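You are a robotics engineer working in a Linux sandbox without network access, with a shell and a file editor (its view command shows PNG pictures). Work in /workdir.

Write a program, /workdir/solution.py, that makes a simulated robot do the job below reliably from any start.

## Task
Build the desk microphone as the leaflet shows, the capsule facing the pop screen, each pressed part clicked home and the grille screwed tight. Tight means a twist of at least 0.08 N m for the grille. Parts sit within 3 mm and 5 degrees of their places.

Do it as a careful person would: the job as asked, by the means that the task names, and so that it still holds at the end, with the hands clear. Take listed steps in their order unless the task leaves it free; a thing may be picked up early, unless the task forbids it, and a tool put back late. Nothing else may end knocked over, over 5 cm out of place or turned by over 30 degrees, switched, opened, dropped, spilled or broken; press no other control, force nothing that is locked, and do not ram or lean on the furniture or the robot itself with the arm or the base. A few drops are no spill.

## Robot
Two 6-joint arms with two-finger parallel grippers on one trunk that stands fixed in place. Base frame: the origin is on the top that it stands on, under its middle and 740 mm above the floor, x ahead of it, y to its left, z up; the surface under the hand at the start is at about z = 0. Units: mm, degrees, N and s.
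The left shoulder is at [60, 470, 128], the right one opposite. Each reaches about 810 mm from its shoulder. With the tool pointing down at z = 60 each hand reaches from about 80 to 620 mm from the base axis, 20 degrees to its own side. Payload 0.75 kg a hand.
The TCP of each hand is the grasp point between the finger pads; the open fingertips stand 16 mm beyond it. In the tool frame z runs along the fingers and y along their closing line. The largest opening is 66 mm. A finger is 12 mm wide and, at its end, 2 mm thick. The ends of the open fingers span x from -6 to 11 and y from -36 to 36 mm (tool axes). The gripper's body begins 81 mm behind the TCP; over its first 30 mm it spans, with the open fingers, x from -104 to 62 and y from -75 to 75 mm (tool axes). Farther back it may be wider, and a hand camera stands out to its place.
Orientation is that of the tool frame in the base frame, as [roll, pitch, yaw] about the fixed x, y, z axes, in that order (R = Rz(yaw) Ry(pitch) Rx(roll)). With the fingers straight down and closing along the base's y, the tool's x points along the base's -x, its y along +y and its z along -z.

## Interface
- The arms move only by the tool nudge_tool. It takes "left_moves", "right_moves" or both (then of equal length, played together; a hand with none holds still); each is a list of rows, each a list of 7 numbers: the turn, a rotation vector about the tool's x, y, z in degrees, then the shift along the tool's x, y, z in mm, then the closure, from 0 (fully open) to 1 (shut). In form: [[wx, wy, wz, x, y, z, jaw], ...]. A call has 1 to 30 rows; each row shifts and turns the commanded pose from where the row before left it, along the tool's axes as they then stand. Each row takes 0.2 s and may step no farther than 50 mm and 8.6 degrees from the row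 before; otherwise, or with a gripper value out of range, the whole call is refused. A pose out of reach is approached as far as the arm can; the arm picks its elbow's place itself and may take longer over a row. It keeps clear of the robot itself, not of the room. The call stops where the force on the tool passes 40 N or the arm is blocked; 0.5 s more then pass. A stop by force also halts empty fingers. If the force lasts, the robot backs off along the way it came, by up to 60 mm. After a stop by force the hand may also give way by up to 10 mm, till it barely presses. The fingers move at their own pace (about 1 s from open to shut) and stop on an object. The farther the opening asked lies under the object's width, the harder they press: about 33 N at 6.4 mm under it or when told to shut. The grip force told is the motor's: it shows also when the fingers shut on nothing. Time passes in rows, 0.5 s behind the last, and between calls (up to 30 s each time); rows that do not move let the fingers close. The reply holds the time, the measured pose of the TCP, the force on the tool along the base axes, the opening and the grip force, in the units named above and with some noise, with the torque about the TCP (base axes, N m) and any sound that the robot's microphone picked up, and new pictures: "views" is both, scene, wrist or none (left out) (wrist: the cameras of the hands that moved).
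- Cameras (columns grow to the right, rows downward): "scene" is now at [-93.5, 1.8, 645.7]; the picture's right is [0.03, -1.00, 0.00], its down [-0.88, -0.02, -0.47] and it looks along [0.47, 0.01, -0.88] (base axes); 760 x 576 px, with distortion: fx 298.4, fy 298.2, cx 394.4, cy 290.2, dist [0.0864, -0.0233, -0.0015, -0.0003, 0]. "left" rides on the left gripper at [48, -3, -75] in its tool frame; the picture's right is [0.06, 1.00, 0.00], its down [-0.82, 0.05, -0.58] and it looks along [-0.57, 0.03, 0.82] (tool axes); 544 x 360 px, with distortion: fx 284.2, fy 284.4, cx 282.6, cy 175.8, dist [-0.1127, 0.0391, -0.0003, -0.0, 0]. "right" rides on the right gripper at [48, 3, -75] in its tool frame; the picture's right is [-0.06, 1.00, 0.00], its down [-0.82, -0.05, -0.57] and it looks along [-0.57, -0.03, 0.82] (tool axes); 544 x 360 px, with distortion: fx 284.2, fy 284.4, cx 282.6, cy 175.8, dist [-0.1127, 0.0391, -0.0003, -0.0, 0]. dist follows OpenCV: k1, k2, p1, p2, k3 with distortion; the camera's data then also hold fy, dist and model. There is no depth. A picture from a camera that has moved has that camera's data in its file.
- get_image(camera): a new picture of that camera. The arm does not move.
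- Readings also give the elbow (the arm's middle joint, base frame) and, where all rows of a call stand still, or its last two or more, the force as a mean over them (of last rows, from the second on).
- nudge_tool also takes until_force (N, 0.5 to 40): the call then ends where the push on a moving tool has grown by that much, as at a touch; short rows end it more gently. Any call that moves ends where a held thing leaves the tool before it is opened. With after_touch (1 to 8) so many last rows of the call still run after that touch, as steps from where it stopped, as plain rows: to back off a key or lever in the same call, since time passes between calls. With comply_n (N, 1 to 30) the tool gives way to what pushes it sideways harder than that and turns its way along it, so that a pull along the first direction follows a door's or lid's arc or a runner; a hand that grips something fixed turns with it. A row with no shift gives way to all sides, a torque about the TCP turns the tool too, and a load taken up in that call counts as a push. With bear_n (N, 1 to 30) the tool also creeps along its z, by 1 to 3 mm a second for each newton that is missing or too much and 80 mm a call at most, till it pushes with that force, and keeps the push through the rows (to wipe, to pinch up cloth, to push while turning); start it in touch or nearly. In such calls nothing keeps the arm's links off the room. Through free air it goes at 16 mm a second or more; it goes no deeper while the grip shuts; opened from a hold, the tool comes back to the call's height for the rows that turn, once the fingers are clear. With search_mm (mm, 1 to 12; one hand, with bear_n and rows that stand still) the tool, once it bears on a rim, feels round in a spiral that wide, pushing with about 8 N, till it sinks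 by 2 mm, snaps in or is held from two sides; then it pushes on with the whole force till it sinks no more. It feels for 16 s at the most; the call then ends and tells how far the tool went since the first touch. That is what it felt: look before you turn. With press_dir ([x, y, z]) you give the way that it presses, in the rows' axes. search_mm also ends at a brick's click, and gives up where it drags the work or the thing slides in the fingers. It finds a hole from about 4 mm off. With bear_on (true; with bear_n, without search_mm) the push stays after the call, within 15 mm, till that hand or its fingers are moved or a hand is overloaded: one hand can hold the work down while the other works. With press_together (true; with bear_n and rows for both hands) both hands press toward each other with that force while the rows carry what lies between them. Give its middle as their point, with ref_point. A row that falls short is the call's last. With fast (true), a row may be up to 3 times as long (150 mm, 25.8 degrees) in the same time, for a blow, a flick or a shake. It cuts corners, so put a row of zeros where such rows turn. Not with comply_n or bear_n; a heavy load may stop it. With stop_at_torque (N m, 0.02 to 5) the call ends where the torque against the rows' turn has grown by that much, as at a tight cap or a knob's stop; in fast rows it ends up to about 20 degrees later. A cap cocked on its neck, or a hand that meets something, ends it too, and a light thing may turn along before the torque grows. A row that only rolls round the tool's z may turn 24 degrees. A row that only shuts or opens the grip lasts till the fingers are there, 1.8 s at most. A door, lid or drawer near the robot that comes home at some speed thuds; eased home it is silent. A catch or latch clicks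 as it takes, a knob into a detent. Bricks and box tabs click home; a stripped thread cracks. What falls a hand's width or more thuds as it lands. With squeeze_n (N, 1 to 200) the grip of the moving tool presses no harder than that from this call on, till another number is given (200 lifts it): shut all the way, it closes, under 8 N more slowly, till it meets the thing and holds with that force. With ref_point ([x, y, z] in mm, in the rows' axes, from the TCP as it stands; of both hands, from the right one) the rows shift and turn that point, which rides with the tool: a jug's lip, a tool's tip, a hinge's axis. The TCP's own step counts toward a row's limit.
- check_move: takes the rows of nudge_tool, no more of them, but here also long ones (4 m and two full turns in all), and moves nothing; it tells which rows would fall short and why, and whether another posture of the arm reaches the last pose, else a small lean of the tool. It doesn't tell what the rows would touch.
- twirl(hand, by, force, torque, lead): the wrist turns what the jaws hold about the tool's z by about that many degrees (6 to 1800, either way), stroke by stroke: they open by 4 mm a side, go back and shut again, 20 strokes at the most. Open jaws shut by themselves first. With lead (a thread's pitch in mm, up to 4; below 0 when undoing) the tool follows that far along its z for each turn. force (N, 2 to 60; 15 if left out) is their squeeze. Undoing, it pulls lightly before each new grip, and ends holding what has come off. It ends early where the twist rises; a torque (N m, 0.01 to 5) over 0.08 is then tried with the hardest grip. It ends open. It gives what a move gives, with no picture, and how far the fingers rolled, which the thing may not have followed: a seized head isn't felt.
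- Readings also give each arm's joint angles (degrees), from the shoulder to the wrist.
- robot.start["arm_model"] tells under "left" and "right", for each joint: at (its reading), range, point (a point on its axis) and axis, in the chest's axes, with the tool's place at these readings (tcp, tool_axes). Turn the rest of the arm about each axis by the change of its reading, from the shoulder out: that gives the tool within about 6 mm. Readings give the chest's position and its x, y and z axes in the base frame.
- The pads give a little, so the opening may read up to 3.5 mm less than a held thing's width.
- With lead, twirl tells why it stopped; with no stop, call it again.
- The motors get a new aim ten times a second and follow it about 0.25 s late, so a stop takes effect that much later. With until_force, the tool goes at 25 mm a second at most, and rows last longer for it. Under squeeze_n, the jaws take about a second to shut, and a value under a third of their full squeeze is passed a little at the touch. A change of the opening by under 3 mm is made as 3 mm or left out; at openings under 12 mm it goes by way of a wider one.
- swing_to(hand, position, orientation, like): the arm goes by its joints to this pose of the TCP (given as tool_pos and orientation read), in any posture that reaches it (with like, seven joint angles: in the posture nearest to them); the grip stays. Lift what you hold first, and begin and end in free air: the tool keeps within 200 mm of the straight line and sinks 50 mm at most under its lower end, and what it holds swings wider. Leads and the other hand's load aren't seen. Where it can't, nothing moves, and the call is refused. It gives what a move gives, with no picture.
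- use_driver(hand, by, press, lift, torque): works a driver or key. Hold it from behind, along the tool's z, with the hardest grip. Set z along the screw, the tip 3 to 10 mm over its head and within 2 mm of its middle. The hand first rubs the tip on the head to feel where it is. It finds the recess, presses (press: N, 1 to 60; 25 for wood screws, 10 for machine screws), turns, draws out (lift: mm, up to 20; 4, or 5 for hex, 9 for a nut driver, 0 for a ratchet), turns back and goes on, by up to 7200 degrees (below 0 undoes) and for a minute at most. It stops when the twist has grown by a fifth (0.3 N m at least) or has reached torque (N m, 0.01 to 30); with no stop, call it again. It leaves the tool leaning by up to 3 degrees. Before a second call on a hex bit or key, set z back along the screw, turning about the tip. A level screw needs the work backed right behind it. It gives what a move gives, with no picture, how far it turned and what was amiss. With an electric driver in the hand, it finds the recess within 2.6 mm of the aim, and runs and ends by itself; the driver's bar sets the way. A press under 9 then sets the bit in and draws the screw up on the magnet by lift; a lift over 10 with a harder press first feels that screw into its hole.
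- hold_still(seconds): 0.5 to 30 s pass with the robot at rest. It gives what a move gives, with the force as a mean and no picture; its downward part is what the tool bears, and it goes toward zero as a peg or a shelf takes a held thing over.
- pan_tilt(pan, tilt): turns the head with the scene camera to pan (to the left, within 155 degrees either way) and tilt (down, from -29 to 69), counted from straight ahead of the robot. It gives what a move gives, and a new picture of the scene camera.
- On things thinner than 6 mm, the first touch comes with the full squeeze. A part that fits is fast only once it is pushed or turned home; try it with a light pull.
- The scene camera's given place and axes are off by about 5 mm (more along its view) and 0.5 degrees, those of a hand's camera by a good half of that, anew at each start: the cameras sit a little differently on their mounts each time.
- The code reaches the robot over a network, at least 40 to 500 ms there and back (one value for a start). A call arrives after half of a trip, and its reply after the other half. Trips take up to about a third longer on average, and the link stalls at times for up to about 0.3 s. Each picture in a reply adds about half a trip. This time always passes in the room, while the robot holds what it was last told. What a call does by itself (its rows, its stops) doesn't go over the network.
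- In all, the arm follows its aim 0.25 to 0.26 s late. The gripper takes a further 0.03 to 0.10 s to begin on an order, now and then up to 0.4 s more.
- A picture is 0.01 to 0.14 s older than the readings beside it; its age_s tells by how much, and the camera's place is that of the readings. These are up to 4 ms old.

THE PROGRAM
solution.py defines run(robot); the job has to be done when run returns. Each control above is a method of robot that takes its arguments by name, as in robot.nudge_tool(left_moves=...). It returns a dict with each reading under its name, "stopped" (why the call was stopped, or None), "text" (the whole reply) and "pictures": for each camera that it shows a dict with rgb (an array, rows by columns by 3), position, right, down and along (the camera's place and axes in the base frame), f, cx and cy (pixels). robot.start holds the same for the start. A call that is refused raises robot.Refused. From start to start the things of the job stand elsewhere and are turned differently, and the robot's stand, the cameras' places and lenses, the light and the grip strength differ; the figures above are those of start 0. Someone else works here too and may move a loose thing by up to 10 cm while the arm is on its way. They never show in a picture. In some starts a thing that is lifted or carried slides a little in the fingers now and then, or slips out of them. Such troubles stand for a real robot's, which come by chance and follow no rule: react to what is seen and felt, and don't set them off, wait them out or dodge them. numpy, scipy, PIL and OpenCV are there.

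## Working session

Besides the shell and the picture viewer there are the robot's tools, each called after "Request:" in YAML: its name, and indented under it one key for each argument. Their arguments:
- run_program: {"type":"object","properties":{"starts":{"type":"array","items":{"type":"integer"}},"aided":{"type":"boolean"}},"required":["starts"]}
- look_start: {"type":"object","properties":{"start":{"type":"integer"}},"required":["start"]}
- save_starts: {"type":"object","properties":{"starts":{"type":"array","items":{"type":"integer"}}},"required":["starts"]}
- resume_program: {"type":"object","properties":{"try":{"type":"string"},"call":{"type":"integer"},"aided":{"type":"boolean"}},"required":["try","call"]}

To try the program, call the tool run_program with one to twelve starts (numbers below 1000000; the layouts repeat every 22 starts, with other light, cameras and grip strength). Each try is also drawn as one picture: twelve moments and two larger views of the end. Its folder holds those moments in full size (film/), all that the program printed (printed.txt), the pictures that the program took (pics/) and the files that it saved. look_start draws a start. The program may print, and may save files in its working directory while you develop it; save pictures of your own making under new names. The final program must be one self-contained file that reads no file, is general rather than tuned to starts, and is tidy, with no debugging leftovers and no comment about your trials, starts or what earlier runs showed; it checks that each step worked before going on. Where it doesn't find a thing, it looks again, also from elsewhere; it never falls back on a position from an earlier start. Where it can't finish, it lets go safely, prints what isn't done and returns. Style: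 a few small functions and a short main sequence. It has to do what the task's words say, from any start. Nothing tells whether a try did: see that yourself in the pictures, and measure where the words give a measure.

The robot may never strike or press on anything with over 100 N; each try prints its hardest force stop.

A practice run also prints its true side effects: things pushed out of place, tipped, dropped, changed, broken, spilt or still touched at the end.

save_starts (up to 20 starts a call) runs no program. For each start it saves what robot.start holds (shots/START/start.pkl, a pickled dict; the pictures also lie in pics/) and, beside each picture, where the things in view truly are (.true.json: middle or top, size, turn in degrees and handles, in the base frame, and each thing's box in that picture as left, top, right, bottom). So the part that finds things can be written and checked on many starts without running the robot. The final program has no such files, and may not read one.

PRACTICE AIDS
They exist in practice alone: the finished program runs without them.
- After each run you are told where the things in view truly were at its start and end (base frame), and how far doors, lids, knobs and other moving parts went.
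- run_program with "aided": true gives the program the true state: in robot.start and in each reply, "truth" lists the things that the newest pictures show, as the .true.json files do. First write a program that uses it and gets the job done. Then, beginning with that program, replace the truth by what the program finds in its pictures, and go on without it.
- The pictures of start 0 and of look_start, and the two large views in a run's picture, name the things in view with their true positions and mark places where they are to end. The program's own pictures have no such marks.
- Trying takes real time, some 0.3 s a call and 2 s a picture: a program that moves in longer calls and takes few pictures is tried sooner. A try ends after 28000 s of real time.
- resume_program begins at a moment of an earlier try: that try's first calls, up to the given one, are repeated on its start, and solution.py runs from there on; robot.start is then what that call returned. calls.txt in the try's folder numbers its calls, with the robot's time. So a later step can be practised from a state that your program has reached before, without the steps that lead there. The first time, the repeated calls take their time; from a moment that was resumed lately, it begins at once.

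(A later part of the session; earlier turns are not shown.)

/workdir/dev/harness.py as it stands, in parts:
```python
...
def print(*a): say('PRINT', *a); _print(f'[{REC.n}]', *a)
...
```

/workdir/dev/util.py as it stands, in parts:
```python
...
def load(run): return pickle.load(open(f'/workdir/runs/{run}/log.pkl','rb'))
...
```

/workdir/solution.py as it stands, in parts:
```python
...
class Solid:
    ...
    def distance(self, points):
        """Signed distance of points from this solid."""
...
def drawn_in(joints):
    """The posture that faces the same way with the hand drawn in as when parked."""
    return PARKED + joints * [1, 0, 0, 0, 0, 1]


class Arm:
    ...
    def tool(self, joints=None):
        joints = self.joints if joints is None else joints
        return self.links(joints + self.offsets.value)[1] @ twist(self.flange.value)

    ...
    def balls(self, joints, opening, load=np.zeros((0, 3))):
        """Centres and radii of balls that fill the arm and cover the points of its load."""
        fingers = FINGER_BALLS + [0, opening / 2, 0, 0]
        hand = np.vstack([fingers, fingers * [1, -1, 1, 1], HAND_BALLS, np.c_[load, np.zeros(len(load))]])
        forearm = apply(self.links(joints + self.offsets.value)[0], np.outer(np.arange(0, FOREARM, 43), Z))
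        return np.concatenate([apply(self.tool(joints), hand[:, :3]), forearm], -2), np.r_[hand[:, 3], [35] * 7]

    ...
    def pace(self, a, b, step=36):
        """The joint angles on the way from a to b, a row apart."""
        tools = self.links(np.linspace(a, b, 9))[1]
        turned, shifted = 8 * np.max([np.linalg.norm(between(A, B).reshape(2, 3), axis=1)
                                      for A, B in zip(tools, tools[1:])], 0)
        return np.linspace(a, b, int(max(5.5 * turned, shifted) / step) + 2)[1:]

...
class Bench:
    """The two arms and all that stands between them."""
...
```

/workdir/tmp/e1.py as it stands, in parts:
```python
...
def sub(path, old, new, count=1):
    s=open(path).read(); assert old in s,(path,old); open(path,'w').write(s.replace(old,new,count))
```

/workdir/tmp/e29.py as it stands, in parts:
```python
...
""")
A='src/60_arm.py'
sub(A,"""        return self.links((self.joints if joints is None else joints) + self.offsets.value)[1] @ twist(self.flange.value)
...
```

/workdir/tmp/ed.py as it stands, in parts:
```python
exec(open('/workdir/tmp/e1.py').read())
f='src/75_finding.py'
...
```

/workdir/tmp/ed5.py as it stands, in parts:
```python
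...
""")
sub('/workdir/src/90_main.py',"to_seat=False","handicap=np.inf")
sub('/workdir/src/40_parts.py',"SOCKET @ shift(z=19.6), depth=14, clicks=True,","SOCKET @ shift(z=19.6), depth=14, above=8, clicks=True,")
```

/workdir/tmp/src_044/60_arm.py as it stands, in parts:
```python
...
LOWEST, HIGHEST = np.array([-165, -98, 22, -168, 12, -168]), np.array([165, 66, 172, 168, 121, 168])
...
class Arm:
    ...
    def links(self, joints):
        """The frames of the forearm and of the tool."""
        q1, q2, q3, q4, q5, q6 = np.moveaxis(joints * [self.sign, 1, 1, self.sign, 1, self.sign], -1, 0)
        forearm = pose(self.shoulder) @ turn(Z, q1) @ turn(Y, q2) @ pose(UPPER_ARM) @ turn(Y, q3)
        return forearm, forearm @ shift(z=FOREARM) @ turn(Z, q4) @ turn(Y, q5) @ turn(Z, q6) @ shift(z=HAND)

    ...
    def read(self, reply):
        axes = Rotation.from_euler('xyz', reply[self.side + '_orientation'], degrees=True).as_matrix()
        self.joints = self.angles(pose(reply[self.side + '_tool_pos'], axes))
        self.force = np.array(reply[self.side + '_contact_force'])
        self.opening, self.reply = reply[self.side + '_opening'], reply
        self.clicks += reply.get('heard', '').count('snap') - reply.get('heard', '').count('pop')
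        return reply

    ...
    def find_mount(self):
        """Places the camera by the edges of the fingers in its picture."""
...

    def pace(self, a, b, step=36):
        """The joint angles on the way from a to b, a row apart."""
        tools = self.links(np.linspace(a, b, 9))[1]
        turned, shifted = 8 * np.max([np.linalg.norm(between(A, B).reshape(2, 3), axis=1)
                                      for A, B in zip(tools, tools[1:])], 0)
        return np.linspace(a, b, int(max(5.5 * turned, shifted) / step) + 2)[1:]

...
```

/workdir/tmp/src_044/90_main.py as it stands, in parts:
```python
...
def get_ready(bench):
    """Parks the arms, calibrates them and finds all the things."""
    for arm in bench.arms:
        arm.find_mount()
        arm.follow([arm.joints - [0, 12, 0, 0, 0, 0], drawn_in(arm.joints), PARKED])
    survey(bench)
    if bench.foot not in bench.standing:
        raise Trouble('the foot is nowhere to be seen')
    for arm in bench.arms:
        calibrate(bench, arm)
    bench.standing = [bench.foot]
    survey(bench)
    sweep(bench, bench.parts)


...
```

Request:
run_program:
  starts: [143,144,145,146,147,148,149,150,151,152]
  aided: false

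```text
start 143: the program ran to its end; ended at 1363 s after 720 calls; force stops 0; side effects: none; picture: runs/044_start143/film.png
truly, at the start (base frame, mm): microphone foot middle [174.0, -52.0, 37.0], turned -84.0 degrees; stem tube middle [221.0, 83.0, 15.0], turned -8.0 degrees; rubber damper middle [161.0, 225.0, 6.0], turned 34.0 degrees; brass band middle [343.0, 258.0, 5.0], turned 48.0 degrees; body sleeve middle [214.0, 143.0, 32.0], turned 96.0 degrees; gain knob middle [76.0, -116.0, 9.0], turned -167.0 degrees; bottom cup middle [109.0, 122.0, 13.0], turned 59.0 degrees; circuit board middle [298.0, -244.0, 37.0], turned -89.0 degrees; capsule deck middle [306.0, 130.0, 12.0], turned -112.0 degrees; capsule middle [339.0, -114.0, 6.0], turned 12.0 degrees; grille middle [294.0, -19.0, 25.0], turned -37.0 degrees; pop screen middle [301.0, -349.0, 109.0], turned -89.0 degrees; microphone leaflet middle [481.0, -13.0, 133.0], turned -88.0 degrees; parts rack middle [299.0, -299.0, 10.0], turned -89.0 degrees
truly, at the end (base frame, mm): microphone foot middle [174.0, -52.0, 37.0], turned -84.0 degrees; stem tube middle [177.0, -86.0, 33.0], turned -8.0 degrees; brass band middle [177.0, -86.0, 73.0], turned -5.0 degrees; body sleeve middle [176.0, -87.0, 110.0], turned 77.0 degrees; gain knob middle [140.0, -43.0, 29.0], turned -140.0 degrees; bottom cup middle [177.0, -87.0, 73.0], turned 95.0 degrees; capsule deck middle [177.0, -87.0, 147.0], turned -84.0 degrees; capsule middle [177.0, -87.0, 174.0], turned -85.0 degrees; grille middle [177.0, -87.0, 184.0], turned -158.0 degrees; pop screen middle [168.0, 8.0, 122.0], turned -84.0 degrees; parts rack middle [299.0, -300.0, 10.0], turned -89.0 degrees
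Trying again: the left arm does not reach far enough.

start 144: the program ran to its end; ended at 1717 s after 784 calls; force stops 0; side effects: none; picture: runs/044_start144/film.png
truly, at the start (base frame, mm): microphone foot middle [175.0, 66.0, 37.0], turned -171.0 degrees; stem tube middle [302.0, 33.0, 15.0], turned -107.0 degrees; rubber damper middle [338.0, 253.0, 6.0], turned 21.0 degrees; brass band middle [198.0, 182.0, 5.0], turned -88.0 degrees; body sleeve middle [180.0, 318.0, 32.0], turned -3.0 degrees; gain knob middle [257.0, -52.0, 9.0], turned -81.0 degrees; bottom cup middle [291.0, 341.0, 13.0], turned -96.0 degrees; circuit board middle [202.0, -151.0, 37.0], turned -83.0 degrees; capsule deck middle [58.0, -269.0, 12.0], turned -27.0 degrees; capsule middle [321.0, -61.0, 6.0], turned 176.0 degrees; grille middle [17.0, -178.0, 25.0], turned -107.0 degrees; pop screen middle [215.0, -256.0, 109.0], turned -83.0 degrees; microphone leaflet middle [508.0, 155.0, 133.0], turned -90.0 degrees; parts rack middle [209.0, -206.0, 10.0], turned -83.0 degrees
truly, at the end (base frame, mm): microphone foot middle [175.0, 66.0, 37.0], turned -171.0 degrees; brass band middle [141.0, 60.0, 73.0], turned -106.0 degrees; body sleeve middle [141.0, 61.0, 110.0], turned -34.0 degrees; gain knob middle [182.0, 100.0, 29.0], turned -127.0 degrees; capsule deck middle [141.0, 60.0, 147.0], turned 9.0 degrees; grille middle [141.0, 60.0, 184.0], turned -76.0 degrees; pop screen middle [234.0, 76.0, 122.0], turned -171.0 degrees; parts rack middle [209.0, -207.0, 10.0], turned -83.0 degrees; microphone leaflet middle [508.0, 155.0, 133.0], turned -90.0 degrees
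Trying again: the body sleeve is not where it was.

start 145: the program ran to its end; ended at 1288 s after 698 calls; force stops 0; side effects: none; picture: runs/044_start145/film.png
truly, at the start (base frame, mm): microphone foot middle [172.0, 7.0, 37.0], turned -29.0 degrees; stem tube middle [88.0, -160.0, 15.0], turned 16.0 degrees; rubber damper middle [149.0, 342.0, 6.0], turned 71.0 degrees; brass band middle [21.0, 179.0, 5.0], turned -28.0 degrees; body sleeve middle [325.0, 25.0, 32.0], turned 172.0 degrees; gain knob middle [324.0, -235.0, 9.0], turned -163.0 degrees; bottom cup middle [141.0, 190.0, 13.0], turned -86.0 degrees; circuit board middle [247.0, -148.0, 37.0], turned -96.0 degrees; capsule deck middle [27.0, -268.0, 12.0], turned 152.0 degrees; capsule middle [345.0, -118.0, 6.0], turned -84.0 degrees; grille middle [377.0, -319.0, 25.0], turned -146.0 degrees; pop screen middle [236.0, -253.0, 109.0], turned -96.0 degrees; microphone leaflet middle [493.0, -41.0, 133.0], turned -88.0 degrees; parts rack middle [241.0, -203.0, 10.0], turned -96.0 degrees
truly, at the end (base frame, mm): microphone foot middle [172.0, 7.0, 37.0], turned -29.0 degrees; stem tube middle [202.0, -11.0, 33.0], turned 6.0 degrees; rubber damper middle [202.0, -10.0, 53.0], turned 14.0 degrees; brass band middle [203.0, -11.0, 73.0], turned -7.0 degrees; body sleeve middle [203.0, -11.0, 110.0], turned 155.0 degrees; gain knob middle [146.0, -15.0, 29.0], turned -111.0 degrees; bottom cup middle [202.0, -10.0, 73.0], turned -30.0 degrees; capsule deck middle [202.0, -10.0, 147.0], turned 151.0 degrees; grille middle [202.0, -10.0, 184.0], turned -12.0 degrees; pop screen middle [119.0, 36.0, 122.0], turned -30.0 degrees; parts rack middle [241.0, -206.0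, 10.0], turned -96.0 degrees

start 146: the program ran to its end; ended at 1442 s after 706 calls; force stops 1, the hardest at 40 N; side effects: none; picture: runs/044_start146/film.png
truly, at the start (base frame, mm): microphone foot middle [181.0, 30.0, 37.0], turned -5.0 degrees; stem tube middle [47.0, -214.0, 15.0], turned -55.0 degrees; rubber damper middle [318.0, 54.0, 6.0], turned -116.0 degrees; brass band middle [38.0, 198.0, 5.0], turned -3.0 degrees; body sleeve middle [273.0, 189.0, 32.0], turned -122.0 degrees; gain knob middle [112.0, -273.0, 9.0], turned 6.0 degrees; bottom cup middle [227.0, 376.0, 13.0], turned 130.0 degrees; circuit board middle [263.0, -174.0, 37.0], turned -107.0 degrees; capsule deck middle [10.0, -122.0, 12.0], turned -37.0 degrees; capsule middle [354.0, -199.0, 6.0], turned 100.0 degrees; grille middle [-19.0, -297.0, 25.0], turned -30.0 degrees; pop screen middle [232.0, -274.0, 109.0], turned -107.0 degrees; parts rack middle [247.0, -226.0, 10.0], turned -107.0 degrees; microphone leaflet middle [507.0, 28.0, 133.0], turned -88.0 degrees
truly, at the end (base frame, mm): microphone foot middle [181.0, 30.0, 37.0], turned -5.0 degrees; brass band middle [217.0, 27.0, 73.0], turned 21.0 degrees; body sleeve middle [217.0, 26.0, 110.0], turned -137.0 degrees; gain knob middle [167.0, -1.0, 29.0], turned 14.0 degrees; capsule deck middle [216.0, 27.0, 147.0], turned -5.0 degrees; grille middle [216.0, 27.0, 184.0], turned -139.0 degrees; pop screen middle [122.0, 35.0, 122.0], turned -7.0 degrees; parts rack middle [246.0, -227.0, 10.0], turned -107.0 degrees
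Trying again: the stem tube is not where it was.

start 147: the program ran to its end; ended at 1404 s after 790 calls; force stops 0; side effects: none; picture: runs/044_start147/film.png
truly, at the start (base frame, mm): microphone foot middle [212.0, 1.0, 37.0], turned -95.0 degrees; stem tube middle [38.0, -91.0, 15.0], turned -23.0 degrees; rubber damper middle [312.0, 157.0, 6.0], turned -166.0 degrees; brass band middle [36.0, 256.0, 5.0], turned -18.0 degrees; body sleeve middle [322.0, -34.0, 32.0], turned -17.0 degrees; gain knob middle [44.0, -148.0, 9.0], turned -9.0 degrees; bottom cup middle [119.0, 233.0, 13.0], turned 24.0 degrees; circuit board middle [257.0, -211.0, 37.0], turned -88.0 degrees; capsule deck middle [371.0, -292.0, 12.0], turned -84.0 degrees; capsule middle [140.0, -142.0, 6.0], turned 170.0 degrees; grille middle [11.0, -217.0, 25.0], turned 4.0 degrees; pop screen middle [260.0, -315.0, 109.0], turned -88.0 degrees; parts rack middle [258.0, -265.0, 10.0], turned -88.0 degrees
truly, at the end (base frame, mm): microphone foot middle [212.0, 1.0, 37.0], turned -95.0 degrees; stem tube middle [209.0, -34.0, 33.0], turned -9.0 degrees; rubber damper middle [209.0, -34.0, 53.0], turned 164.0 degrees; brass band middle [209.0, -34.0, 73.0], turned -1.0 degrees; body sleeve middle [209.0, -34.0, 110.0], turned -8.0 degrees; gain knob middle [181.0, 15.0, 29.0], turned -18.0 degrees; bottom cup middle [209.0, -34.0, 73.0], turned 85.0 degrees; capsule deck middle [209.0, -34.0, 147.0], turned -94.0 degrees; grille middle [209.0, -34.0, 184.0], turned 165.0 degrees; pop screen middle [217.0, 61.0, 122.0], turned -95.0 degrees; parts rack middle [258.0, -268.0, 10.0], turned -88.0 degrees

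start 148: the program ran to its end; ended at 18 s after 62 calls; force stops 0; side effects: none; picture: runs/044_start148/film.png
truly, at the start (base frame, mm): microphone foot middle [186.0, -6.0, 37.0], turned -86.0 degrees; stem tube middle [285.0, -54.0, 15.0], turned -61.0 degrees; rubber damper middle [300.0, 18.0, 6.0], turned 67.0 degrees; brass band middle [199.0, 183.0, 5.0], turned -73.0 degrees; body sleeve middle [123.0, 141.0, 32.0], turned -94.0 degrees; gain knob middle [286.0, -132.0, 9.0], turned -128.0 degrees; bottom cup middle [186.0, 360.0, 13.0], turned -123.0 degrees; circuit board middle [289.0, -197.0, 37.0], turned -106.0 degrees; capsule middle [0.0, -165.0, 6.0], turned 97.0 degrees; grille middle [107.0, -289.0, 25.0], turned -96.0 degrees; pop screen middle [260.0, -298.0, 109.0], turned -106.0 degrees; microphone leaflet middle [511.0, -48.0, 133.0], turned -93.0 degrees; parts rack middle [274.0, -250.0, 10.0], turned -106.0 degrees
truly, at the end (base frame, mm): microphone foot middle [186.0, -6.0, 37.0], turned -86.0 degrees; stem tube middle [285.0, -54.0, 15.0], turned -61.0 degrees; rubber damper middle [300.0, 18.0, 6.0], turned 67.0 degrees; brass band middle [199.0, 183.0, 5.0], turned -73.0 degrees; body sleeve middle [123.0, 141.0, 32.0], turned -94.0 degrees; gain knob middle [286.0, -132.0, 9.0], turned -128.0 degrees; bottom cup middle [186.0, 360.0, 13.0], turned -123.0 degrees; circuit board middle [289.0, -197.0, 37.0], turned -106.0 degrees; capsule deck middle [387.0, -403.0, 12.0], turned 37.0 degrees; capsule middle [0.0, -165.0, 6.0], turned 97.0 degrees; grille middle [107.0, -289.0, 25.0], turned -96.0 degrees; pop screen middle [260.0, -298.0, 109.0], turned -106.0 degrees; microphone leaflet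 middle [511.0, -48.0, 133.0], turned -93.0 degrees; parts rack middle [274.0, -250.0, 10.0], turned -106.0 degrees
Stopped: the right arm was stopped: stopped in row 18 (right hand): the arm was blocked; the commanded pose is now the measured one. Not fitted: gain knob, stem tube, rubber damper, bottom cup, circuit board, brass band, body sleeve, capsule deck, capsule, grille, pop screen
The hands are not clear: the right arm finds no clear way.

start 149: the program ran to its end; ended at 1414 s after 711 calls; force stops 0; side effects: none; picture: runs/044_start149/film.png
truly, at the start (base frame, mm): microphone foot middle [219.0, 0.0, 37.0], turned 88.0 degrees; stem tube middle [421.0, 275.0, 15.0], turned 80.0 degrees; rubber damper middle [93.0, 163.0, 6.0], turned 114.0 degrees; brass band middle [202.0, 365.0, 5.0], turned -3.0 degrees; body sleeve middle [242.0, 194.0, 32.0], turned -29.0 degrees; gain knob middle [-17.0, -228.0, 9.0], turned 101.0 degrees; bottom cup middle [287.0, 371.0, 13.0], turned -137.0 degrees; circuit board middle [270.0, -148.0, 37.0], turned -67.0 degrees; capsule deck middle [41.0, -136.0, 12.0], turned 90.0 degrees; capsule middle [33.0, -291.0, 6.0], turned -33.0 degrees; grille middle [166.0, -242.0, 25.0], turned -22.0 degrees; pop screen middle [310.0, -245.0, 109.0], turned -67.0 degrees; microphone leaflet middle [482.0, -36.0, 133.0], turned -92.0 degrees; parts rack middle [291.0, -199.0, 10.0], turned -67.0 degrees
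truly, at the end (base frame, mm): microphone foot middle [219.0, 0.0, 37.0], turned 88.0 degrees; stem tube middle [220.0, 35.0, 33.0], turned 28.0 degrees; brass band middle [220.0, 36.0, 73.0], turned -45.0 degrees; body sleeve middle [220.0, 35.0, 110.0], turned -47.0 degrees; gain knob middle [251.0, -13.0, 29.0], turned 92.0 degrees; capsule deck middle [220.0, 35.0, 147.0], turned 88.0 degrees; grille middle [220.0, 35.0, 184.0], turned -178.0 degrees; pop screen middle [217.0, -60.0, 122.0], turned 88.0 degrees; parts rack middle [290.0, -199.0, 10.0], turned -67.0 degrees

start 150: the program ran to its end; ended at 1364 s after 685 calls; force stops 0; side effects: none; picture: runs/044_start150/film.png
truly, at the start (base frame, mm): microphone foot middle [165.0, -23.0, 37.0], turned -85.0 degrees; stem tube middle [43.0, -100.0, 15.0], turned 119.0 degrees; rubber damper middle [16.0, 198.0, 6.0], turned -138.0 degrees; brass band middle [200.0, 125.0, 5.0], turned -9.0 degrees; body sleeve middle [110.0, 149.0, 32.0], turned -77.0 degrees; gain knob middle [307.0, -85.0, 9.0], turned 82.0 degrees; bottom cup middle [215.0, 261.0, 13.0], turned -130.0 degrees; circuit board middle [256.0, -182.0, 37.0], turned -106.0 degrees; capsule deck middle [102.0, -268.0, 12.0], turned 4.0 degrees; capsule middle [182.0, -406.0, 6.0], turned 128.0 degrees; grille middle [69.0, -176.0, 25.0], turned 10.0 degrees; pop screen middle [227.0, -283.0, 109.0], turned -106.0 degrees; microphone leaflet middle [488.0, 33.0, 133.0], turned -87.0 degrees; parts rack middle [240.0, -235.0, 10.0], turned -106.0 degrees
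truly, at the end (base frame, mm): microphone foot middle [165.0, -23.0, 37.0], turned -85.0 degrees; stem tube middle [168.0, -58.0, 33.0], turned 118.0 degrees; rubber damper middle [168.0, -57.0, 53.0], turned -124.0 degrees; brass band middle [167.0, -57.0, 73.0], turned 17.0 degrees; body sleeve middle [168.0, -58.0, 110.0], turned -87.0 degrees; gain knob middle [132.0, -14.0, 29.0], turned 114.0 degrees; bottom cup middle [168.0, -58.0, 73.0], turned -85.0 degrees; capsule deck middle [168.0, -58.0, 147.0], turned -85.0 degrees; capsule middle [168.0, -58.0, 174.0], turned -85.0 degrees; grille middle [168.0, -58.0, 184.0], turned -172.0 degrees; pop screen middle [159.0, 37.0, 122.0], turned -85.0 degrees; parts rack middle [240.0, -236.0, 10.0], turned -106.0 degrees
Trying again: the stem tube is not where it seemed to be.

start 151: the program ran to its end; ended at 1413 s after 661 calls; force stops 0; side effects: none; picture: runs/044_start151/film.png
truly, at the start (base frame, mm): microphone foot middle [246.0, -22.0, 37.0], turned -5.0 degrees; stem tube middle [220.0, 203.0, 15.0], turned 77.0 degrees; rubber damper middle [72.0, 93.0, 6.0], turned -179.0 degrees; brass band middle [65.0, 260.0, 5.0], turned -87.0 degrees; body sleeve middle [156.0, 326.0, 32.0], turned -169.0 degrees; gain knob middle [180.0, -120.0, 9.0], turned 158.0 degrees; bottom cup middle [229.0, 121.0, 13.0], turned 29.0 degrees; circuit board middle [94.0, -262.0, 37.0], turned -56.0 degrees; capsule deck middle [369.0, -337.0, 12.0], turned -89.0 degrees; capsule middle [96.0, -172.0, 6.0], turned 50.0 degrees; grille middle [0.0, -129.0, 25.0], turned 166.0 degrees; pop screen middle [153.0, -349.0, 109.0], turned -56.0 degrees; microphone leaflet middle [483.0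, -53.0, 133.0], turned -91.0 degrees; parts rack middle [125.0, -308.0, 10.0], turned -56.0 degrees
truly, at the end (base frame, mm): microphone foot middle [246.0, -23.0, 37.0], turned -6.0 degrees; brass band middle [282.0, -27.0, 73.0], turned -117.0 degrees; body sleeve middle [281.0, -27.0, 110.0], turned -157.0 degrees; gain knob middle [231.0, -54.0, 29.0], turned 140.0 degrees; bottom cup middle [281.0, -27.0, 73.0], turned -5.0 degrees; capsule deck middle [281.0, -27.0, 147.0], turned -5.0 degrees; capsule middle [281.0, -27.0, 174.0], turned 175.0 degrees; grille middle [281.0, -27.0, 184.0], turned -34.0 degrees; pop screen middle [187.0, -17.0, 122.0], turned -6.0 degrees; parts rack middle [126.0, -309.0, 10.0], turned -56.0 degrees

start 152: the program ran to its end; ended at 1345 s after 702 calls; force stops 0; side effects: none; picture: runs/044_start152/film.png
truly, at the start (base frame, mm): microphone foot middle [259.0, -44.0, 37.0], turned 90.0 degrees; stem tube middle [83.0, 33.0, 15.0], turned -85.0 degrees; rubber damper middle [81.0, 104.0, 6.0], turned -75.0 degrees; brass band middle [163.0, 212.0, 5.0], turned -168.0 degrees; body sleeve middle [57.0, 270.0, 32.0], turned -71.0 degrees; gain knob middle [74.0, -341.0, 9.0], turned -20.0 degrees; bottom cup middle [256.0, 127.0, 13.0], turned -122.0 degrees; circuit board middle [256.0, -192.0, 37.0], turned -74.0 degrees; capsule deck middle [164.0, -203.0, 12.0], turned -27.0 degrees; capsule middle [48.0, -258.0, 6.0], turned -112.0 degrees; grille middle [55.0, -131.0, 25.0], turned 155.0 degrees; pop screen middle [285.0, -293.0, 109.0], turned -74.0 degrees; microphone leaflet middle [474.0, 87.0, 133.0], turned -95.0 degrees; parts rack middle [272.0, -244.0, 10.0], turned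 -74.0 degrees
truly, at the end (base frame, mm): microphone foot middle [258.0, -45.0, 37.0], turned 90.0 degrees; stem tube middle [258.0, -10.0, 33.0], turned -75.0 degrees; brass band middle [258.0, -10.0, 73.0], turned -164.0 degrees; body sleeve middle [258.0, -10.0, 110.0], turned -44.0 degrees; gain knob middle [290.0, -56.0, 29.0], turned 19.0 degrees; bottom cup middle [258.0, -10.0, 73.0], turned -90.0 degrees; circuit board middle [258.0, -10.0, 109.0], turned -90.0 degrees; capsule deck middle [258.0, -10.0, 147.0], turned -90.0 degrees; capsule middle [258.0, -10.0, 174.0], turned -90.0 degrees; grille middle [258.0, -10.0, 184.0], turned -42.0 degrees; pop screen middle [259.0, -105.0, 122.0], turned 90.0 degrees; parts rack middle [271.0, -246.0, 10.0], turned -73.0 degrees
```

```bash
cd /workdir; ls runs/044_start148 runs/044_start148/pics runs/044_start148/film; cat runs/044_start148/calls.txt | cut -c1-400 | head -20; cat runs/044_start148/printed.txt; echo; grep -n -i "stop\|block" runs/044_start146/calls.txt | cut -c1-300 | head -20; head -5 runs/044_start146/calls.txt | cut -c1-300
```

```text
runs/044_start148:
calls.txt
film
film.png
pics
printed.txt
solution.py

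runs/044_start148/film:
00_0s.png
01_0s.png
02_8s.png
03_8s.png
04_8s.png
05_8s.png
06_14s.png
07_14s.png
08_14s.png
09_14s.png
10_18s.png
11_18s.png

runs/044_start148/pics:
000_left.json
000_left.png
000_right.json
000_right.png
000_scene.json
000_scene.png
1 2.7 s nudge_tool
2 8.0 s nudge_tool
3 8.1 s check_move
4 8.2 s check_move
5 8.3 s check_move
6 8.4 s check_move
7 8.6 s check_move
8 8.7 s check_move
9 8.8 s check_move
10 8.9 s check_move
11 8.9 s check_move
12 9.1 s check_move
13 9.2 s check_move
14 9.2 s check_move
15 9.3 s check_move
16 9.4 s check_move
17 9.6 s check_move
18 10.9 s check_move
19 11.0 s check_move
20 11.1 s check_move
Stopped: the right arm was stopped: stopped in row 18 (right hand): the arm was blocked; the commanded pose is now the measured one. Not fitted: gain knob, stem tube, rubber damper, bottom cup, circuit board, brass band, body sleeve, capsule deck, capsule, grille, pop screen
The hands are not clear: the right arm finds no clear way.

1 3.1 s nudge_tool
2 5.8 s nudge_tool
3 7.3 s pan_tilt
4 25.2 s check_move
5 25.6 s check_move
```

View /workdir/runs/044_start148/film.png

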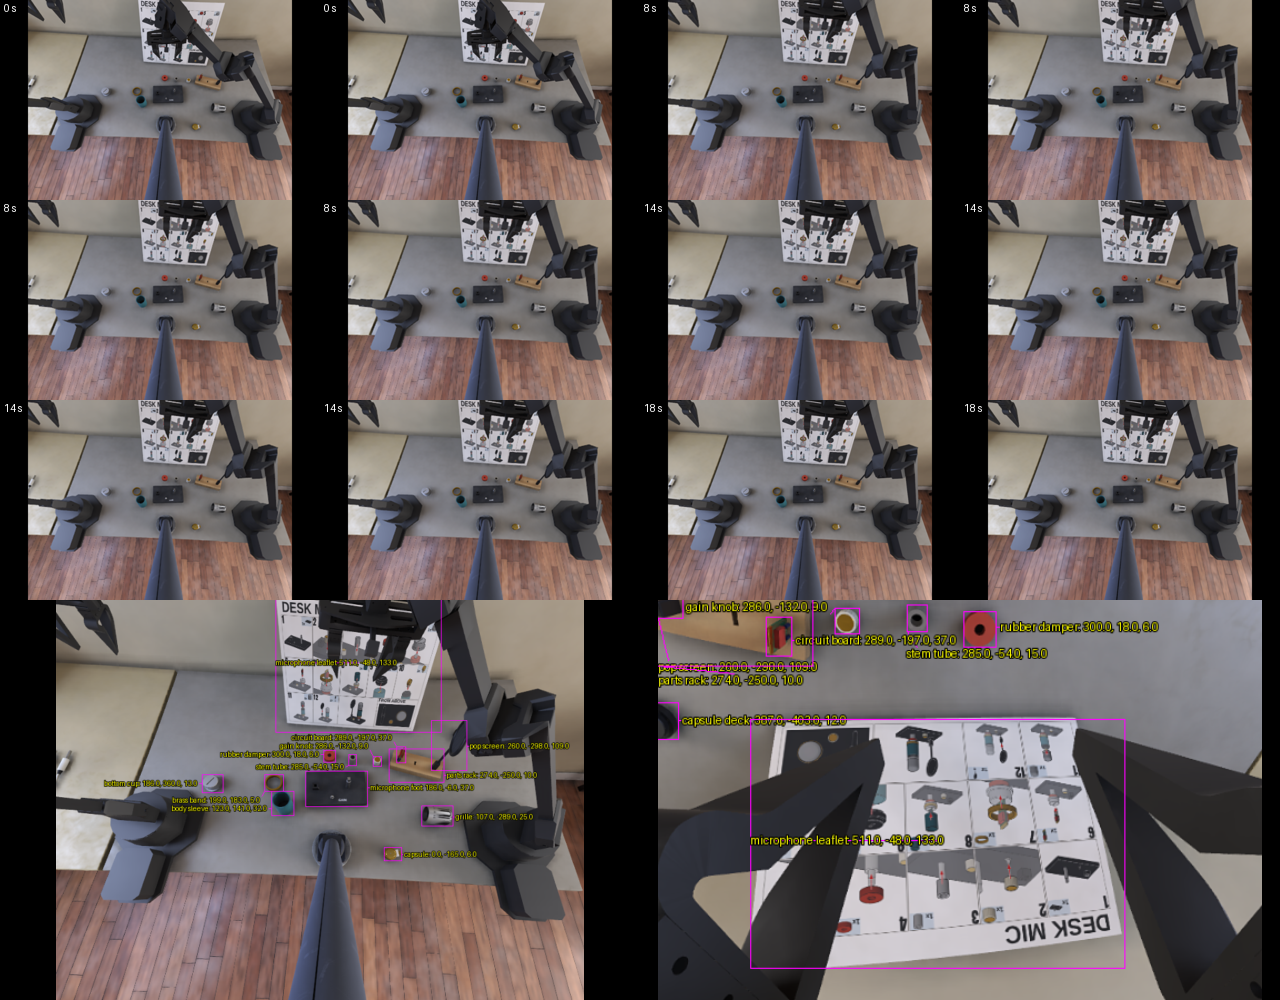

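Request:
save_starts:
  starts: [148]

```text
shots/148: start.pkl, pics/000_scene.true.json, pics/000_right.true.json, pics/000_left.true.json
```

```bash
cd /workdir; cat > tmp/s148.py <<'E'
import pickle, glob, numpy as np, sys
sys.path.insert(0,'/workdir')
import solution as S
np.set_printoptions(precision=1, suppress=True, linewidth=160)
s=pickle.load(open('shots/148/start.pkl','rb'))
print(s['text'][:1500])
class R: start=s
b=S.Bench(R)
arm=b.arms[1]
print(arm.joints)
path=[arm.joints]
for g in [arm.joints, arm.joints-[0,12,0,0,0,0], S.drawn_in(arm.joints), S.PARKED]:
    path.extend(arm.pace(path[-1],g,45))
for k,q in enumerate(path):
    c,r=arm.balls(q,66)
    print(k,q,arm.tool(q)[:3,3],'maxx',(c[:,0]+r).max().round(), 'minz',(c[:,2]-r).min().round(), 'pole', min((sol.distance(c)-r).min() for sol in S.POLE).round())
print()
for f in sorted(glob.glob('shots/*/start.pkl'), key=lambda f:int(f.split('/')[1])):
    s=pickle.load(open(f,'rb'))
    print(f.split('/')[1], int(f.split('/')[1])%22, s['left_joint angles'], s['right_joint angles'], s['right_tool_pos'])
E
python tmp/s148.py
```

```text
time: 0.0
left_tool_pos: [301.1, 402.2, 347.6]
left_orientation: [179.9, -0.4, -179.9]
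left_contact_force: [-0.6, -0.9, -0.4]
left_moment: [-0.03, 0.02, 0.0]
left_opening: 66.0
left_grasp_force: 0.0
left_joint angles: [15.7, -16.0, 0.0, 83.6, 0.0, 112.8, 15.7]
left_elbow: [35.0, 477.0, 432.9]
right_tool_pos: [290.2, 5.6, 216.6]
right_orientation: [-178.8, -0.6, -179.9]
right_contact_force: [0.1, -0.6, 0.7]
right_moment: [-0.05, 0.03, 0.01]
right_opening: 66.0
right_grasp_force: 0.1
right_joint angles: [64.2, 51.3, 0.0, 9.4, 0.0, 120.6, 64.1]
right_elbow: [178.1, -226.1, 269.1]
chest position: [-0.0, 0.0, 128.0]
chest axes: [[1.0, 0.0, 0.0], [0.0, 1.0, 0.0], [0.0, 0.0, 1.0]]
head pan, tilt: [2.4, 68.8]
[ 64.2  50.4  11.2   0.  119.8  64.1]
0 [ 64.2  50.4  11.2   0.  119.8  64.1] [291.1   5.5 217.5] maxx 404.0 minz 201.0 pole 259.0
1 [ 64.2  50.4  11.2   0.  119.8  64.1] [291.1   5.5 217.5] maxx 404.0 minz 201.0 pole 259.0
2 [ 64.2  46.4  11.2   0.  119.8  64.1] [287.9  -1.3 254.2] maxx 398.0 minz 237.0 pole 266.0
3 [ 64.2  42.4  11.2   0.  119.8  64.1] [283.5 -10.4 290.2] maxx 390.0 minz 270.0 pole 273.0
4 [ 64.2  38.4  11.2   0.  119.8  64.1] [278.  -21.7 325.5] maxx 381.0 minz 291.0 pole 274.0
5 [ 64.2  30.9  22.5   0.  117.5  64.1] [269.  -40.3 337.7] maxx 373.0 minz 317.0 pole 272.0
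6 [ 64.2  23.4  33.7   0.  115.3  64.1] [258.  -63.  345.5] maxx 363.0 minz 325.0 pole 268.0
7 [ 64.2  15.9  45.    0.  113.   64.1] [245.2 -89.4 348.4] maxx 352.0 minz 329.0 pole 264.0
8 [ 64.2   8.4  56.2   0.  110.8  64.1] [ 230.9 -119.   346.2] maxx 339.0 minz 328.0 pole 261.0
9 [ 64.2   1.   67.5   0.  108.5  64.1] [ 215.3 -151.2  338.6] maxx 325.0 minz 321.0 pole 260.0
10 [ 64.2  -6.5  78.7   0.  106.3  64.1] [ 198.7 -185.5  325.7] maxx 309.0 minz 309.0 pole 261.0
11 [ 64.2 -14.   90.    0.  104.   64.1] [ 181.4 -221.3  307.3] maxx 293.0 minz 291.0 pole 261.0
12 [ 55.  -14.   90.    0.  104.   54.9] [ 219.5 -243.6  307.3] maxx 332.0 minz 291.0 pole 304.0
13 [ 45.8 -14.   90.    0.  104.   45.8] [ 253.5 -271.8  307.3] maxx 366.0 minz 291.0 pole 347.0
14 [ 36.7 -14.   90.    0.  104.   36.6] [ 282.7 -305.   307.3] maxx 395.0 minz 291.0 pole 390.0
15 [ 27.5 -14.   90.    0.  104.   27.5] [ 306.1 -342.4  307.3] maxx 418.0 minz 291.0 pole 431.0
16 [ 18.3 -14.   90.    0.  104.   18.3] [ 323.3 -383.1  307.3] maxx 435.0 minz 291.0 pole 439.0
17 [  9.2 -14.   90.    0.  104.    9.2] [ 333.8 -426.   307.3] maxx 446.0 minz 291.0 pole 437.0
18 [  0. -14.  90.   0. 104.   0.] [ 337.3 -470.   307.3] maxx 449.0 minz 291.0 pole 435.0

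0 0 [-1.0, -14.3, 0.0, 90.7, -0.2, 104.1, -1.0] [0.0, -3.8, 0.0, 99.0, -0.1, 85.4, 0.1] [396.3, -470.3, 204.7]
1 1 [13.8, -14.7, 0.0, 81.2, 0.0, 113.9, 13.7] [0.0, -3.8, 0.0, 99.0, 0.1, 85.4, -0.1] [396.2, -469.4, 204.8]
2 2 [49.1, 1.5, 0.0, 70.9, 0.0, 108.1, 49.1] [61.0, 26.1, 0.0, 40.8, 0.1, 113.8, 60.9] [282.0, -68.1, 289.6]
3 3 [49.3, 2.2, 0.0, 76.2, 0.0, 102.1, 49.3] [53.2, 23.4, 0.0, 58.4, 0.0, 98.9, 53.0] [341.0, -95.1, 223.3]
4 4 [20.9, -9.2, 0.0, 88.3, -0.1, 101.5, 20.9] [0.0, -3.9, 0.0, 99.0, -0.1, 85.4, -0.1] [395.8, -470.4, 204.8]
5 5 [49.6, 4.0, 0.0, 80.2, 0.0, 96.4, 49.6] [51.1, 13.5, 0.0, 68.1, 0.0, 99.1, 50.9] [325.1, -141.4, 249.5]
6 6 [17.4, -1.0, 0.0, 91.7, -0.1, 90.0, 17.3] [63.6, 40.5, 0.0, 28.9, 0.0, 111.4, 63.5] [290.3, -5.9, 222.9]
7 7 [29.5, -0.8, 0.0, 91.4, 0.1, 90.0, 29.4] [61.1, 23.7, 0.0, 49.4, 0.0, 107.7, 61.0] [282.3, -68.1, 266.4]
8 8 [13.4, -14.1, 0.0, 97.6, 0.1, 97.1, 13.4] [0.1, -3.8, 0.0, 99.1, -0.2, 85.4, -0.1] [396.0, -469.8, 204.1]
9 9 [52.1, 18.1, 0.0, 66.4, 0.0, 96.2, 52.0] [51.1, 13.4, 0.0, 68.6, 0.0, 98.6, 51.0] [325.1, -141.3, 248.3]
10 10 [23.8, -20.4, 0.0, 90.8, 0.1, 110.0, 23.7] [0.1, -3.8, 0.0, 99.0, -0.1, 85.4, -0.2] [396.2, -469.7, 204.5]
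11 11 [49.2, 0.5, 0.0, 79.0, 0.1, 101.1, 49.2] [53.6, 26.0, 0.0, 54.3, -0.1, 100.5, 53.6] [343.6, -85.3, 222.3]
12 12 [10.3, -6.7, 0.0, 93.7, -0.1, 93.5, 10.1] [0.0, -3.9, 0.0, 99.1, -0.1, 85.4, -0.2] [395.6, -470.2, 204.3]
13 13 [36.8, -6.2, 0.0, 76.9, -0.1, 109.8, 36.7] [54.9, 33.7, 0.0, 41.1, -0.1, 106.0, 54.7] [349.5, -59.1, 223.6]
14 14 [36.4, -9.1, 0.0, 80.2, 0.0, 109.4, 36.4] [63.4, 37.8, 0.0, 34.0, 0.0, 109.2, 63.3] [289.9, -11.7, 222.6]
15 15 [26.2, -17.1, 0.0, 88.1, -0.1, 109.6, 26.1] [0.1, -4.0, 0.0, 99.1, -0.2, 85.4, 0.1] [395.7, -469.8, 204.9]
16 16 [11.4, -9.0, 0.0, 85.8, -0.1, 103.7, 11.3] [0.1, -3.9, 0.0, 99.1, 0.1, 85.4, 0.1] [395.8, -469.5, 204.8]
17 17 [31.0, -11.9, 0.0, 91.8, -0.1, 100.6, 30.9] [0.1, -4.0, 0.0, 99.1, 0.0, 85.4, 0.1] [395.8, -469.6, 205.0]
18 18 [60.6, 20.5, 0.0, 53.4, 0.0, 106.9, 60.5] [49.7, 5.3, 0.0, 70.3, 0.0, 105.0, 49.6] [302.8, -183.3, 296.3]
19 19 [49.9, 6.8, 0.0, 73.7, 0.0, 100.3, 49.9] [62.0, 31.7, 0.0, 37.0, 0.0, 112.3, 61.9] [287.3, -42.3, 261.8]
20 20 [50.9, 11.2, 0.0, 76.1, 0.0, 93.4, 50.7] [41.1, 9.3, 0.0, 78.7, 0.0, 92.7, 40.9] [365.2, -204.4, 225.6]
21 21 [51.1, 12.8, 0.0, 74.0, 0.0, 94.0, 51.0] [52.3, 19.4, 0.0, 64.3, 0.0, 97.0, 52.2] [336.2, -112.4, 224.8]
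22 0 [10.8, -15.9, 0.0, 97.6, -0.1, 98.9, 10.7] [0.0, -3.8, 0.0, 99.0, -0.1, 85.4, 0.1] [396.4, -470.4, 204.7]
23 1 [1.0, -20.6, 0.0, 102.0, 0.0, 99.0, 0.9] [63.9, 44.5, 0.0, 21.5, 0.1, 114.8, 63.8] [290.5, 0.6, 222.9]
24 2 [34.0, 6.7, 0.0, 82.1, 0.0, 91.9, 33.9] [60.9, 19.9, 0.0, 63.6, 0.1, 97.3, 60.9] [280.4, -73.8, 224.1]
25 3 [39.3, 2.5, 0.0, 81.9, 0.0, 96.1, 39.1] [54.8, 33.0, 0.0, 42.5, 0.0, 105.3, 54.6] [349.2, -60.6, 222.8]
26 4 [5.2, -14.5, 0.0, 101.2, -0.1, 93.8, 5.2] [0.0, -3.9, 0.0, 99.1, -0.1, 85.4, -0.1] [395.8, -470.3, 204.7]
27 5 [50.4, 8.4, 0.0, 80.0, 0.0, 92.2, 50.3] [53.2, 23.4, 0.0, 58.3, 0.0, 99.0, 53.0] [340.7, -95.0, 223.3]
28 6 [48.9, -2.8, 0.0, 76.2, 0.0, 107.2, 48.8] [56.2, 48.2, 0.0, 14.1, 0.0, 118.5, 56.1] [353.2, -33.1, 223.3]
29 7 [18.8, 1.8, 0.0, 82.3, 0.1, 96.5, 18.7] [53.6, 26.5, 0.0, 53.3, 0.0, 101.1, 53.5] [344.5, -84.3, 224.0]
30 8 [35.9, -12.2, 0.0, 82.5, 0.1, 110.3, 35.8] [0.1, -3.8, 0.0, 99.1, -0.1, 85.4, -0.1] [395.9, -469.7, 204.0]
31 9 [51.9, 17.2, 0.0, 67.7, 0.1, 95.8, 51.8] [50.2, 7.9, 0.0, 75.6, 0.0, 97.0, 50.1] [313.9, -165.1, 250.9]
32 10 [35.2, -19.1, 0.0, 86.9, 0.2, 112.6, 35.2] [0.1, -3.8, 0.0, 99.1, -0.1, 85.4, -0.2] [396.0, -469.5, 204.3]
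33 11 [40.8, 8.2, 0.0, 80.4, 0.1, 92.1, 40.8] [60.4, 18.5, 0.0, 56.2, -0.1, 106.1, 60.2] [276.5, -89.0, 272.7]
34 12 [25.0, -16.5, 0.0, 95.8, -0.2, 101.1, 24.8] [0.0, -3.9, 0.0, 99.1, -0.1, 85.4, -0.3] [395.6, -470.2, 204.1]
35 13 [36.3, -9.9, 0.0, 82.0, 0.0, 108.5, 36.3] [62.3, 33.0, 0.0, 35.3, -0.1, 112.5, 62.1] [288.1, -37.1, 258.8]
36 14 [19.8, -2.6, 0.0, 93.5, 0.0, 89.7, 19.8] [63.1, 35.2, 0.0, 38.7, 0.0, 107.1, 62.9] [289.5, -18.6, 222.7]
37 15 [36.0, -11.9, 0.0, 82.9, -0.1, 109.6, 35.9] [0.1, -3.9, 0.0, 99.1, -0.2, 85.4, 0.1] [395.8, -469.7, 204.9]
38 16 [27.4, -10.8, 0.0, 95.7, 0.0, 95.7, 27.3] [0.1, -3.9, 0.0, 99.1, 0.1, 85.4, 0.1] [395.7, -469.5, 204.6]
39 17 [10.7, -3.1, 0.0, 88.5, -0.1, 95.2, 10.6] [63.8, 43.0, 0.0, 24.1, 0.1, 113.7, 63.7] [290.1, -1.5, 223.5]
148 16 [15.7, -16.0, 0.0, 83.6, 0.0, 112.8, 15.7] [64.2, 51.3, 0.0, 9.4, 0.0, 120.6, 64.1] [290.2, 5.6, 216.6]
```

View /workdir/runs/044_start148/film/11_18s.png

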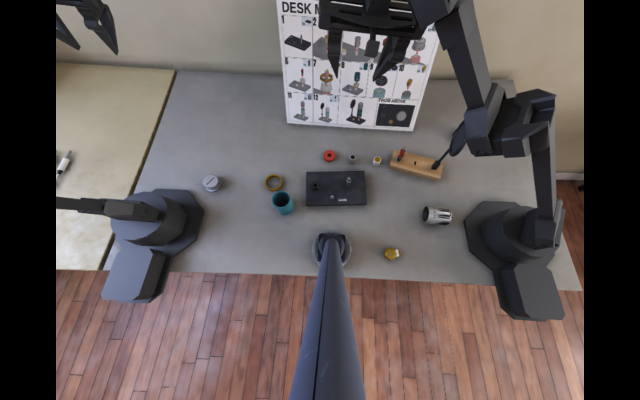

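```bash
cd /workdir; cat > tmp/e50.py <<'E'
exec(open('/workdir/tmp/e1.py').read())
sub('src/60_arm.py', '''    def pace(self, a, b, step=36):''', '''    def bend(self):
        """Bends the elbow upward by the joints: from a stretched arm, rows might bend it either way."""
        joints = self.joints + [0, -26, 24, 0, -4, 0]
        T = self.links(joints)[1]
        angles = Rotation.from_matrix(T[:3, :3]).as_euler('xyz', degrees=True)
        self.read(self.robot.swing_to(hand=self.side, position=T[:3, 3].tolist(), orientation=angles.tolist(),
                                      like=np.insert(joints, 2, 0).tolist()))

    def pace(self, a, b, step=36):''')
sub('src/90_main.py', '''        arm.find_mount()
''', '''        arm.find_mount()
        if arm.joints[2] < LOWEST[2]:
            arm.bend()
''')
E
python tmp/e50.py; cat dev/build.sh; cat dev/t5.py; ls runs/043_start132; grep -n -i "stop\|clear way" runs/043_start132/dev.txt | head -20; grep -n "46 N\|stopped" runs/043_start132/*.txt | cut -c1-250 | head
```

```text
#!/bin/bash
# build.sh [test file]: solution.py = sources + harness + test
cd /workdir; cat src/*.py > solution.py
if [ -n "$1" ]; then cat dev/harness.py "$1" >> solution.py; fi
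python3 -m py_compile solution.py && wc -l solution.py

calls.pkl
calls.txt
dev.txt
film
film.png
fits
fits.pkl
heads
pics
printed.txt
solution.py
115:[86 263]    STOPPED stopped in row 8 (right hand): the force on the tool passed its limit at 46 N (the readings are from after the stop); the commanded pose is now the measured one
116:[86 263]       settle off [ 3.23 -2.64  1.73] rot [-0.2 -0.2 -0.2] F [ 0.1 -2.1  5.5] op 65.3 stopped in row 8 (right hand): the force on the tool passed its limit at 46 N (the readings are from after the stop); the commanded pose is now the measured one
117:[86 263] PRINT setup the right arm was stopped
313:[262 708]    STOPPED stopped in row 17 (right hand): the force on the tool passed its limit at 46 N (the readings are from after the stop); the commanded pose is now the measured one
314:[262 708]       stopped in row 17 (right hand): the force on the tool passed its limit at 46 N (the readings are from after the stop); the commanded pose is now the measured one
315:[262 708] PRINT the right arm was stopped: stopped in row 17 (right hand): the force on the tool passed its limit at 46 N (the readings are from after the stop); the commanded pose is now the measured one
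317:[262 708] PRINT the right arm finds no clear way
319:[262 708] PRINT the right arm finds no clear way
321:[262 708] PRINT the right arm finds no clear way
323:[262 708] PRINT the right arm finds no clear way
325:[262 708] PRINT the right arm finds no clear way
327:[262 708] PRINT setup the right arm finds no clear way
330:[262 708] PRINT the right arm finds no clear way
332:[262 708] PRINT the right arm finds no clear way
334:[262 708] PRINT the right arm finds no clear way
336:[262 708] PRINT the right arm finds no clear way
338:[262 708] PRINT the right arm finds no clear way
340:[262 708] PRINT the right arm finds no clear way
342:[262 708] PRINT the right arm finds no clear way
366:    raise Trouble(f'the {arm.side} arm finds no clear way')
runs/043_start132/dev.txt:115:[86 263]    STOPPED stopped in row 8 (right hand): the force on the tool passed its limit at 46 N (the readings are from after the stop); the commanded pose is now the measured one
runs/043_start132/dev.txt:116:[86 263]       settle off [ 3.23 -2.64  1.73] rot [-0.2 -0.2 -0.2] F [ 0.1 -2.1  5.5] op 65.3 stopped in row 8 (right hand): the force on the tool passed its limit at 46 N (the readings are from after the stop); the comm
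runs/043_start132/dev.txt:117:[86 263] PRINT setup the right arm was stopped
runs/043_start132/dev.txt:313:[262 708]    STOPPED stopped in row 17 (right hand): the force on the tool passed its limit at 46 N (the readings are from after the stop); the commanded pose is now the measured one
runs/043_start132/dev.txt:314:[262 708]       stopped in row 17 (right hand): the force on the tool passed its limit at 46 N (the readings are from after the stop); the commanded pose is now the measured one
runs/043_start132/dev.txt:315:[262 708] PRINT the right arm was stopped: stopped in row 17 (right hand): the force on the tool passed its limit at 46 N (the readings are from after the stop); the commanded pose is now the measured one
runs/043_start132/printed.txt:1:[86] setup the right arm was stopped
runs/043_start132/printed.txt:6:[262] the right arm was stopped: stopped in row 17 (right hand): the force on the tool passed its limit at 46 N (the readings are from after the stop); the commanded pose is now the measured one
```

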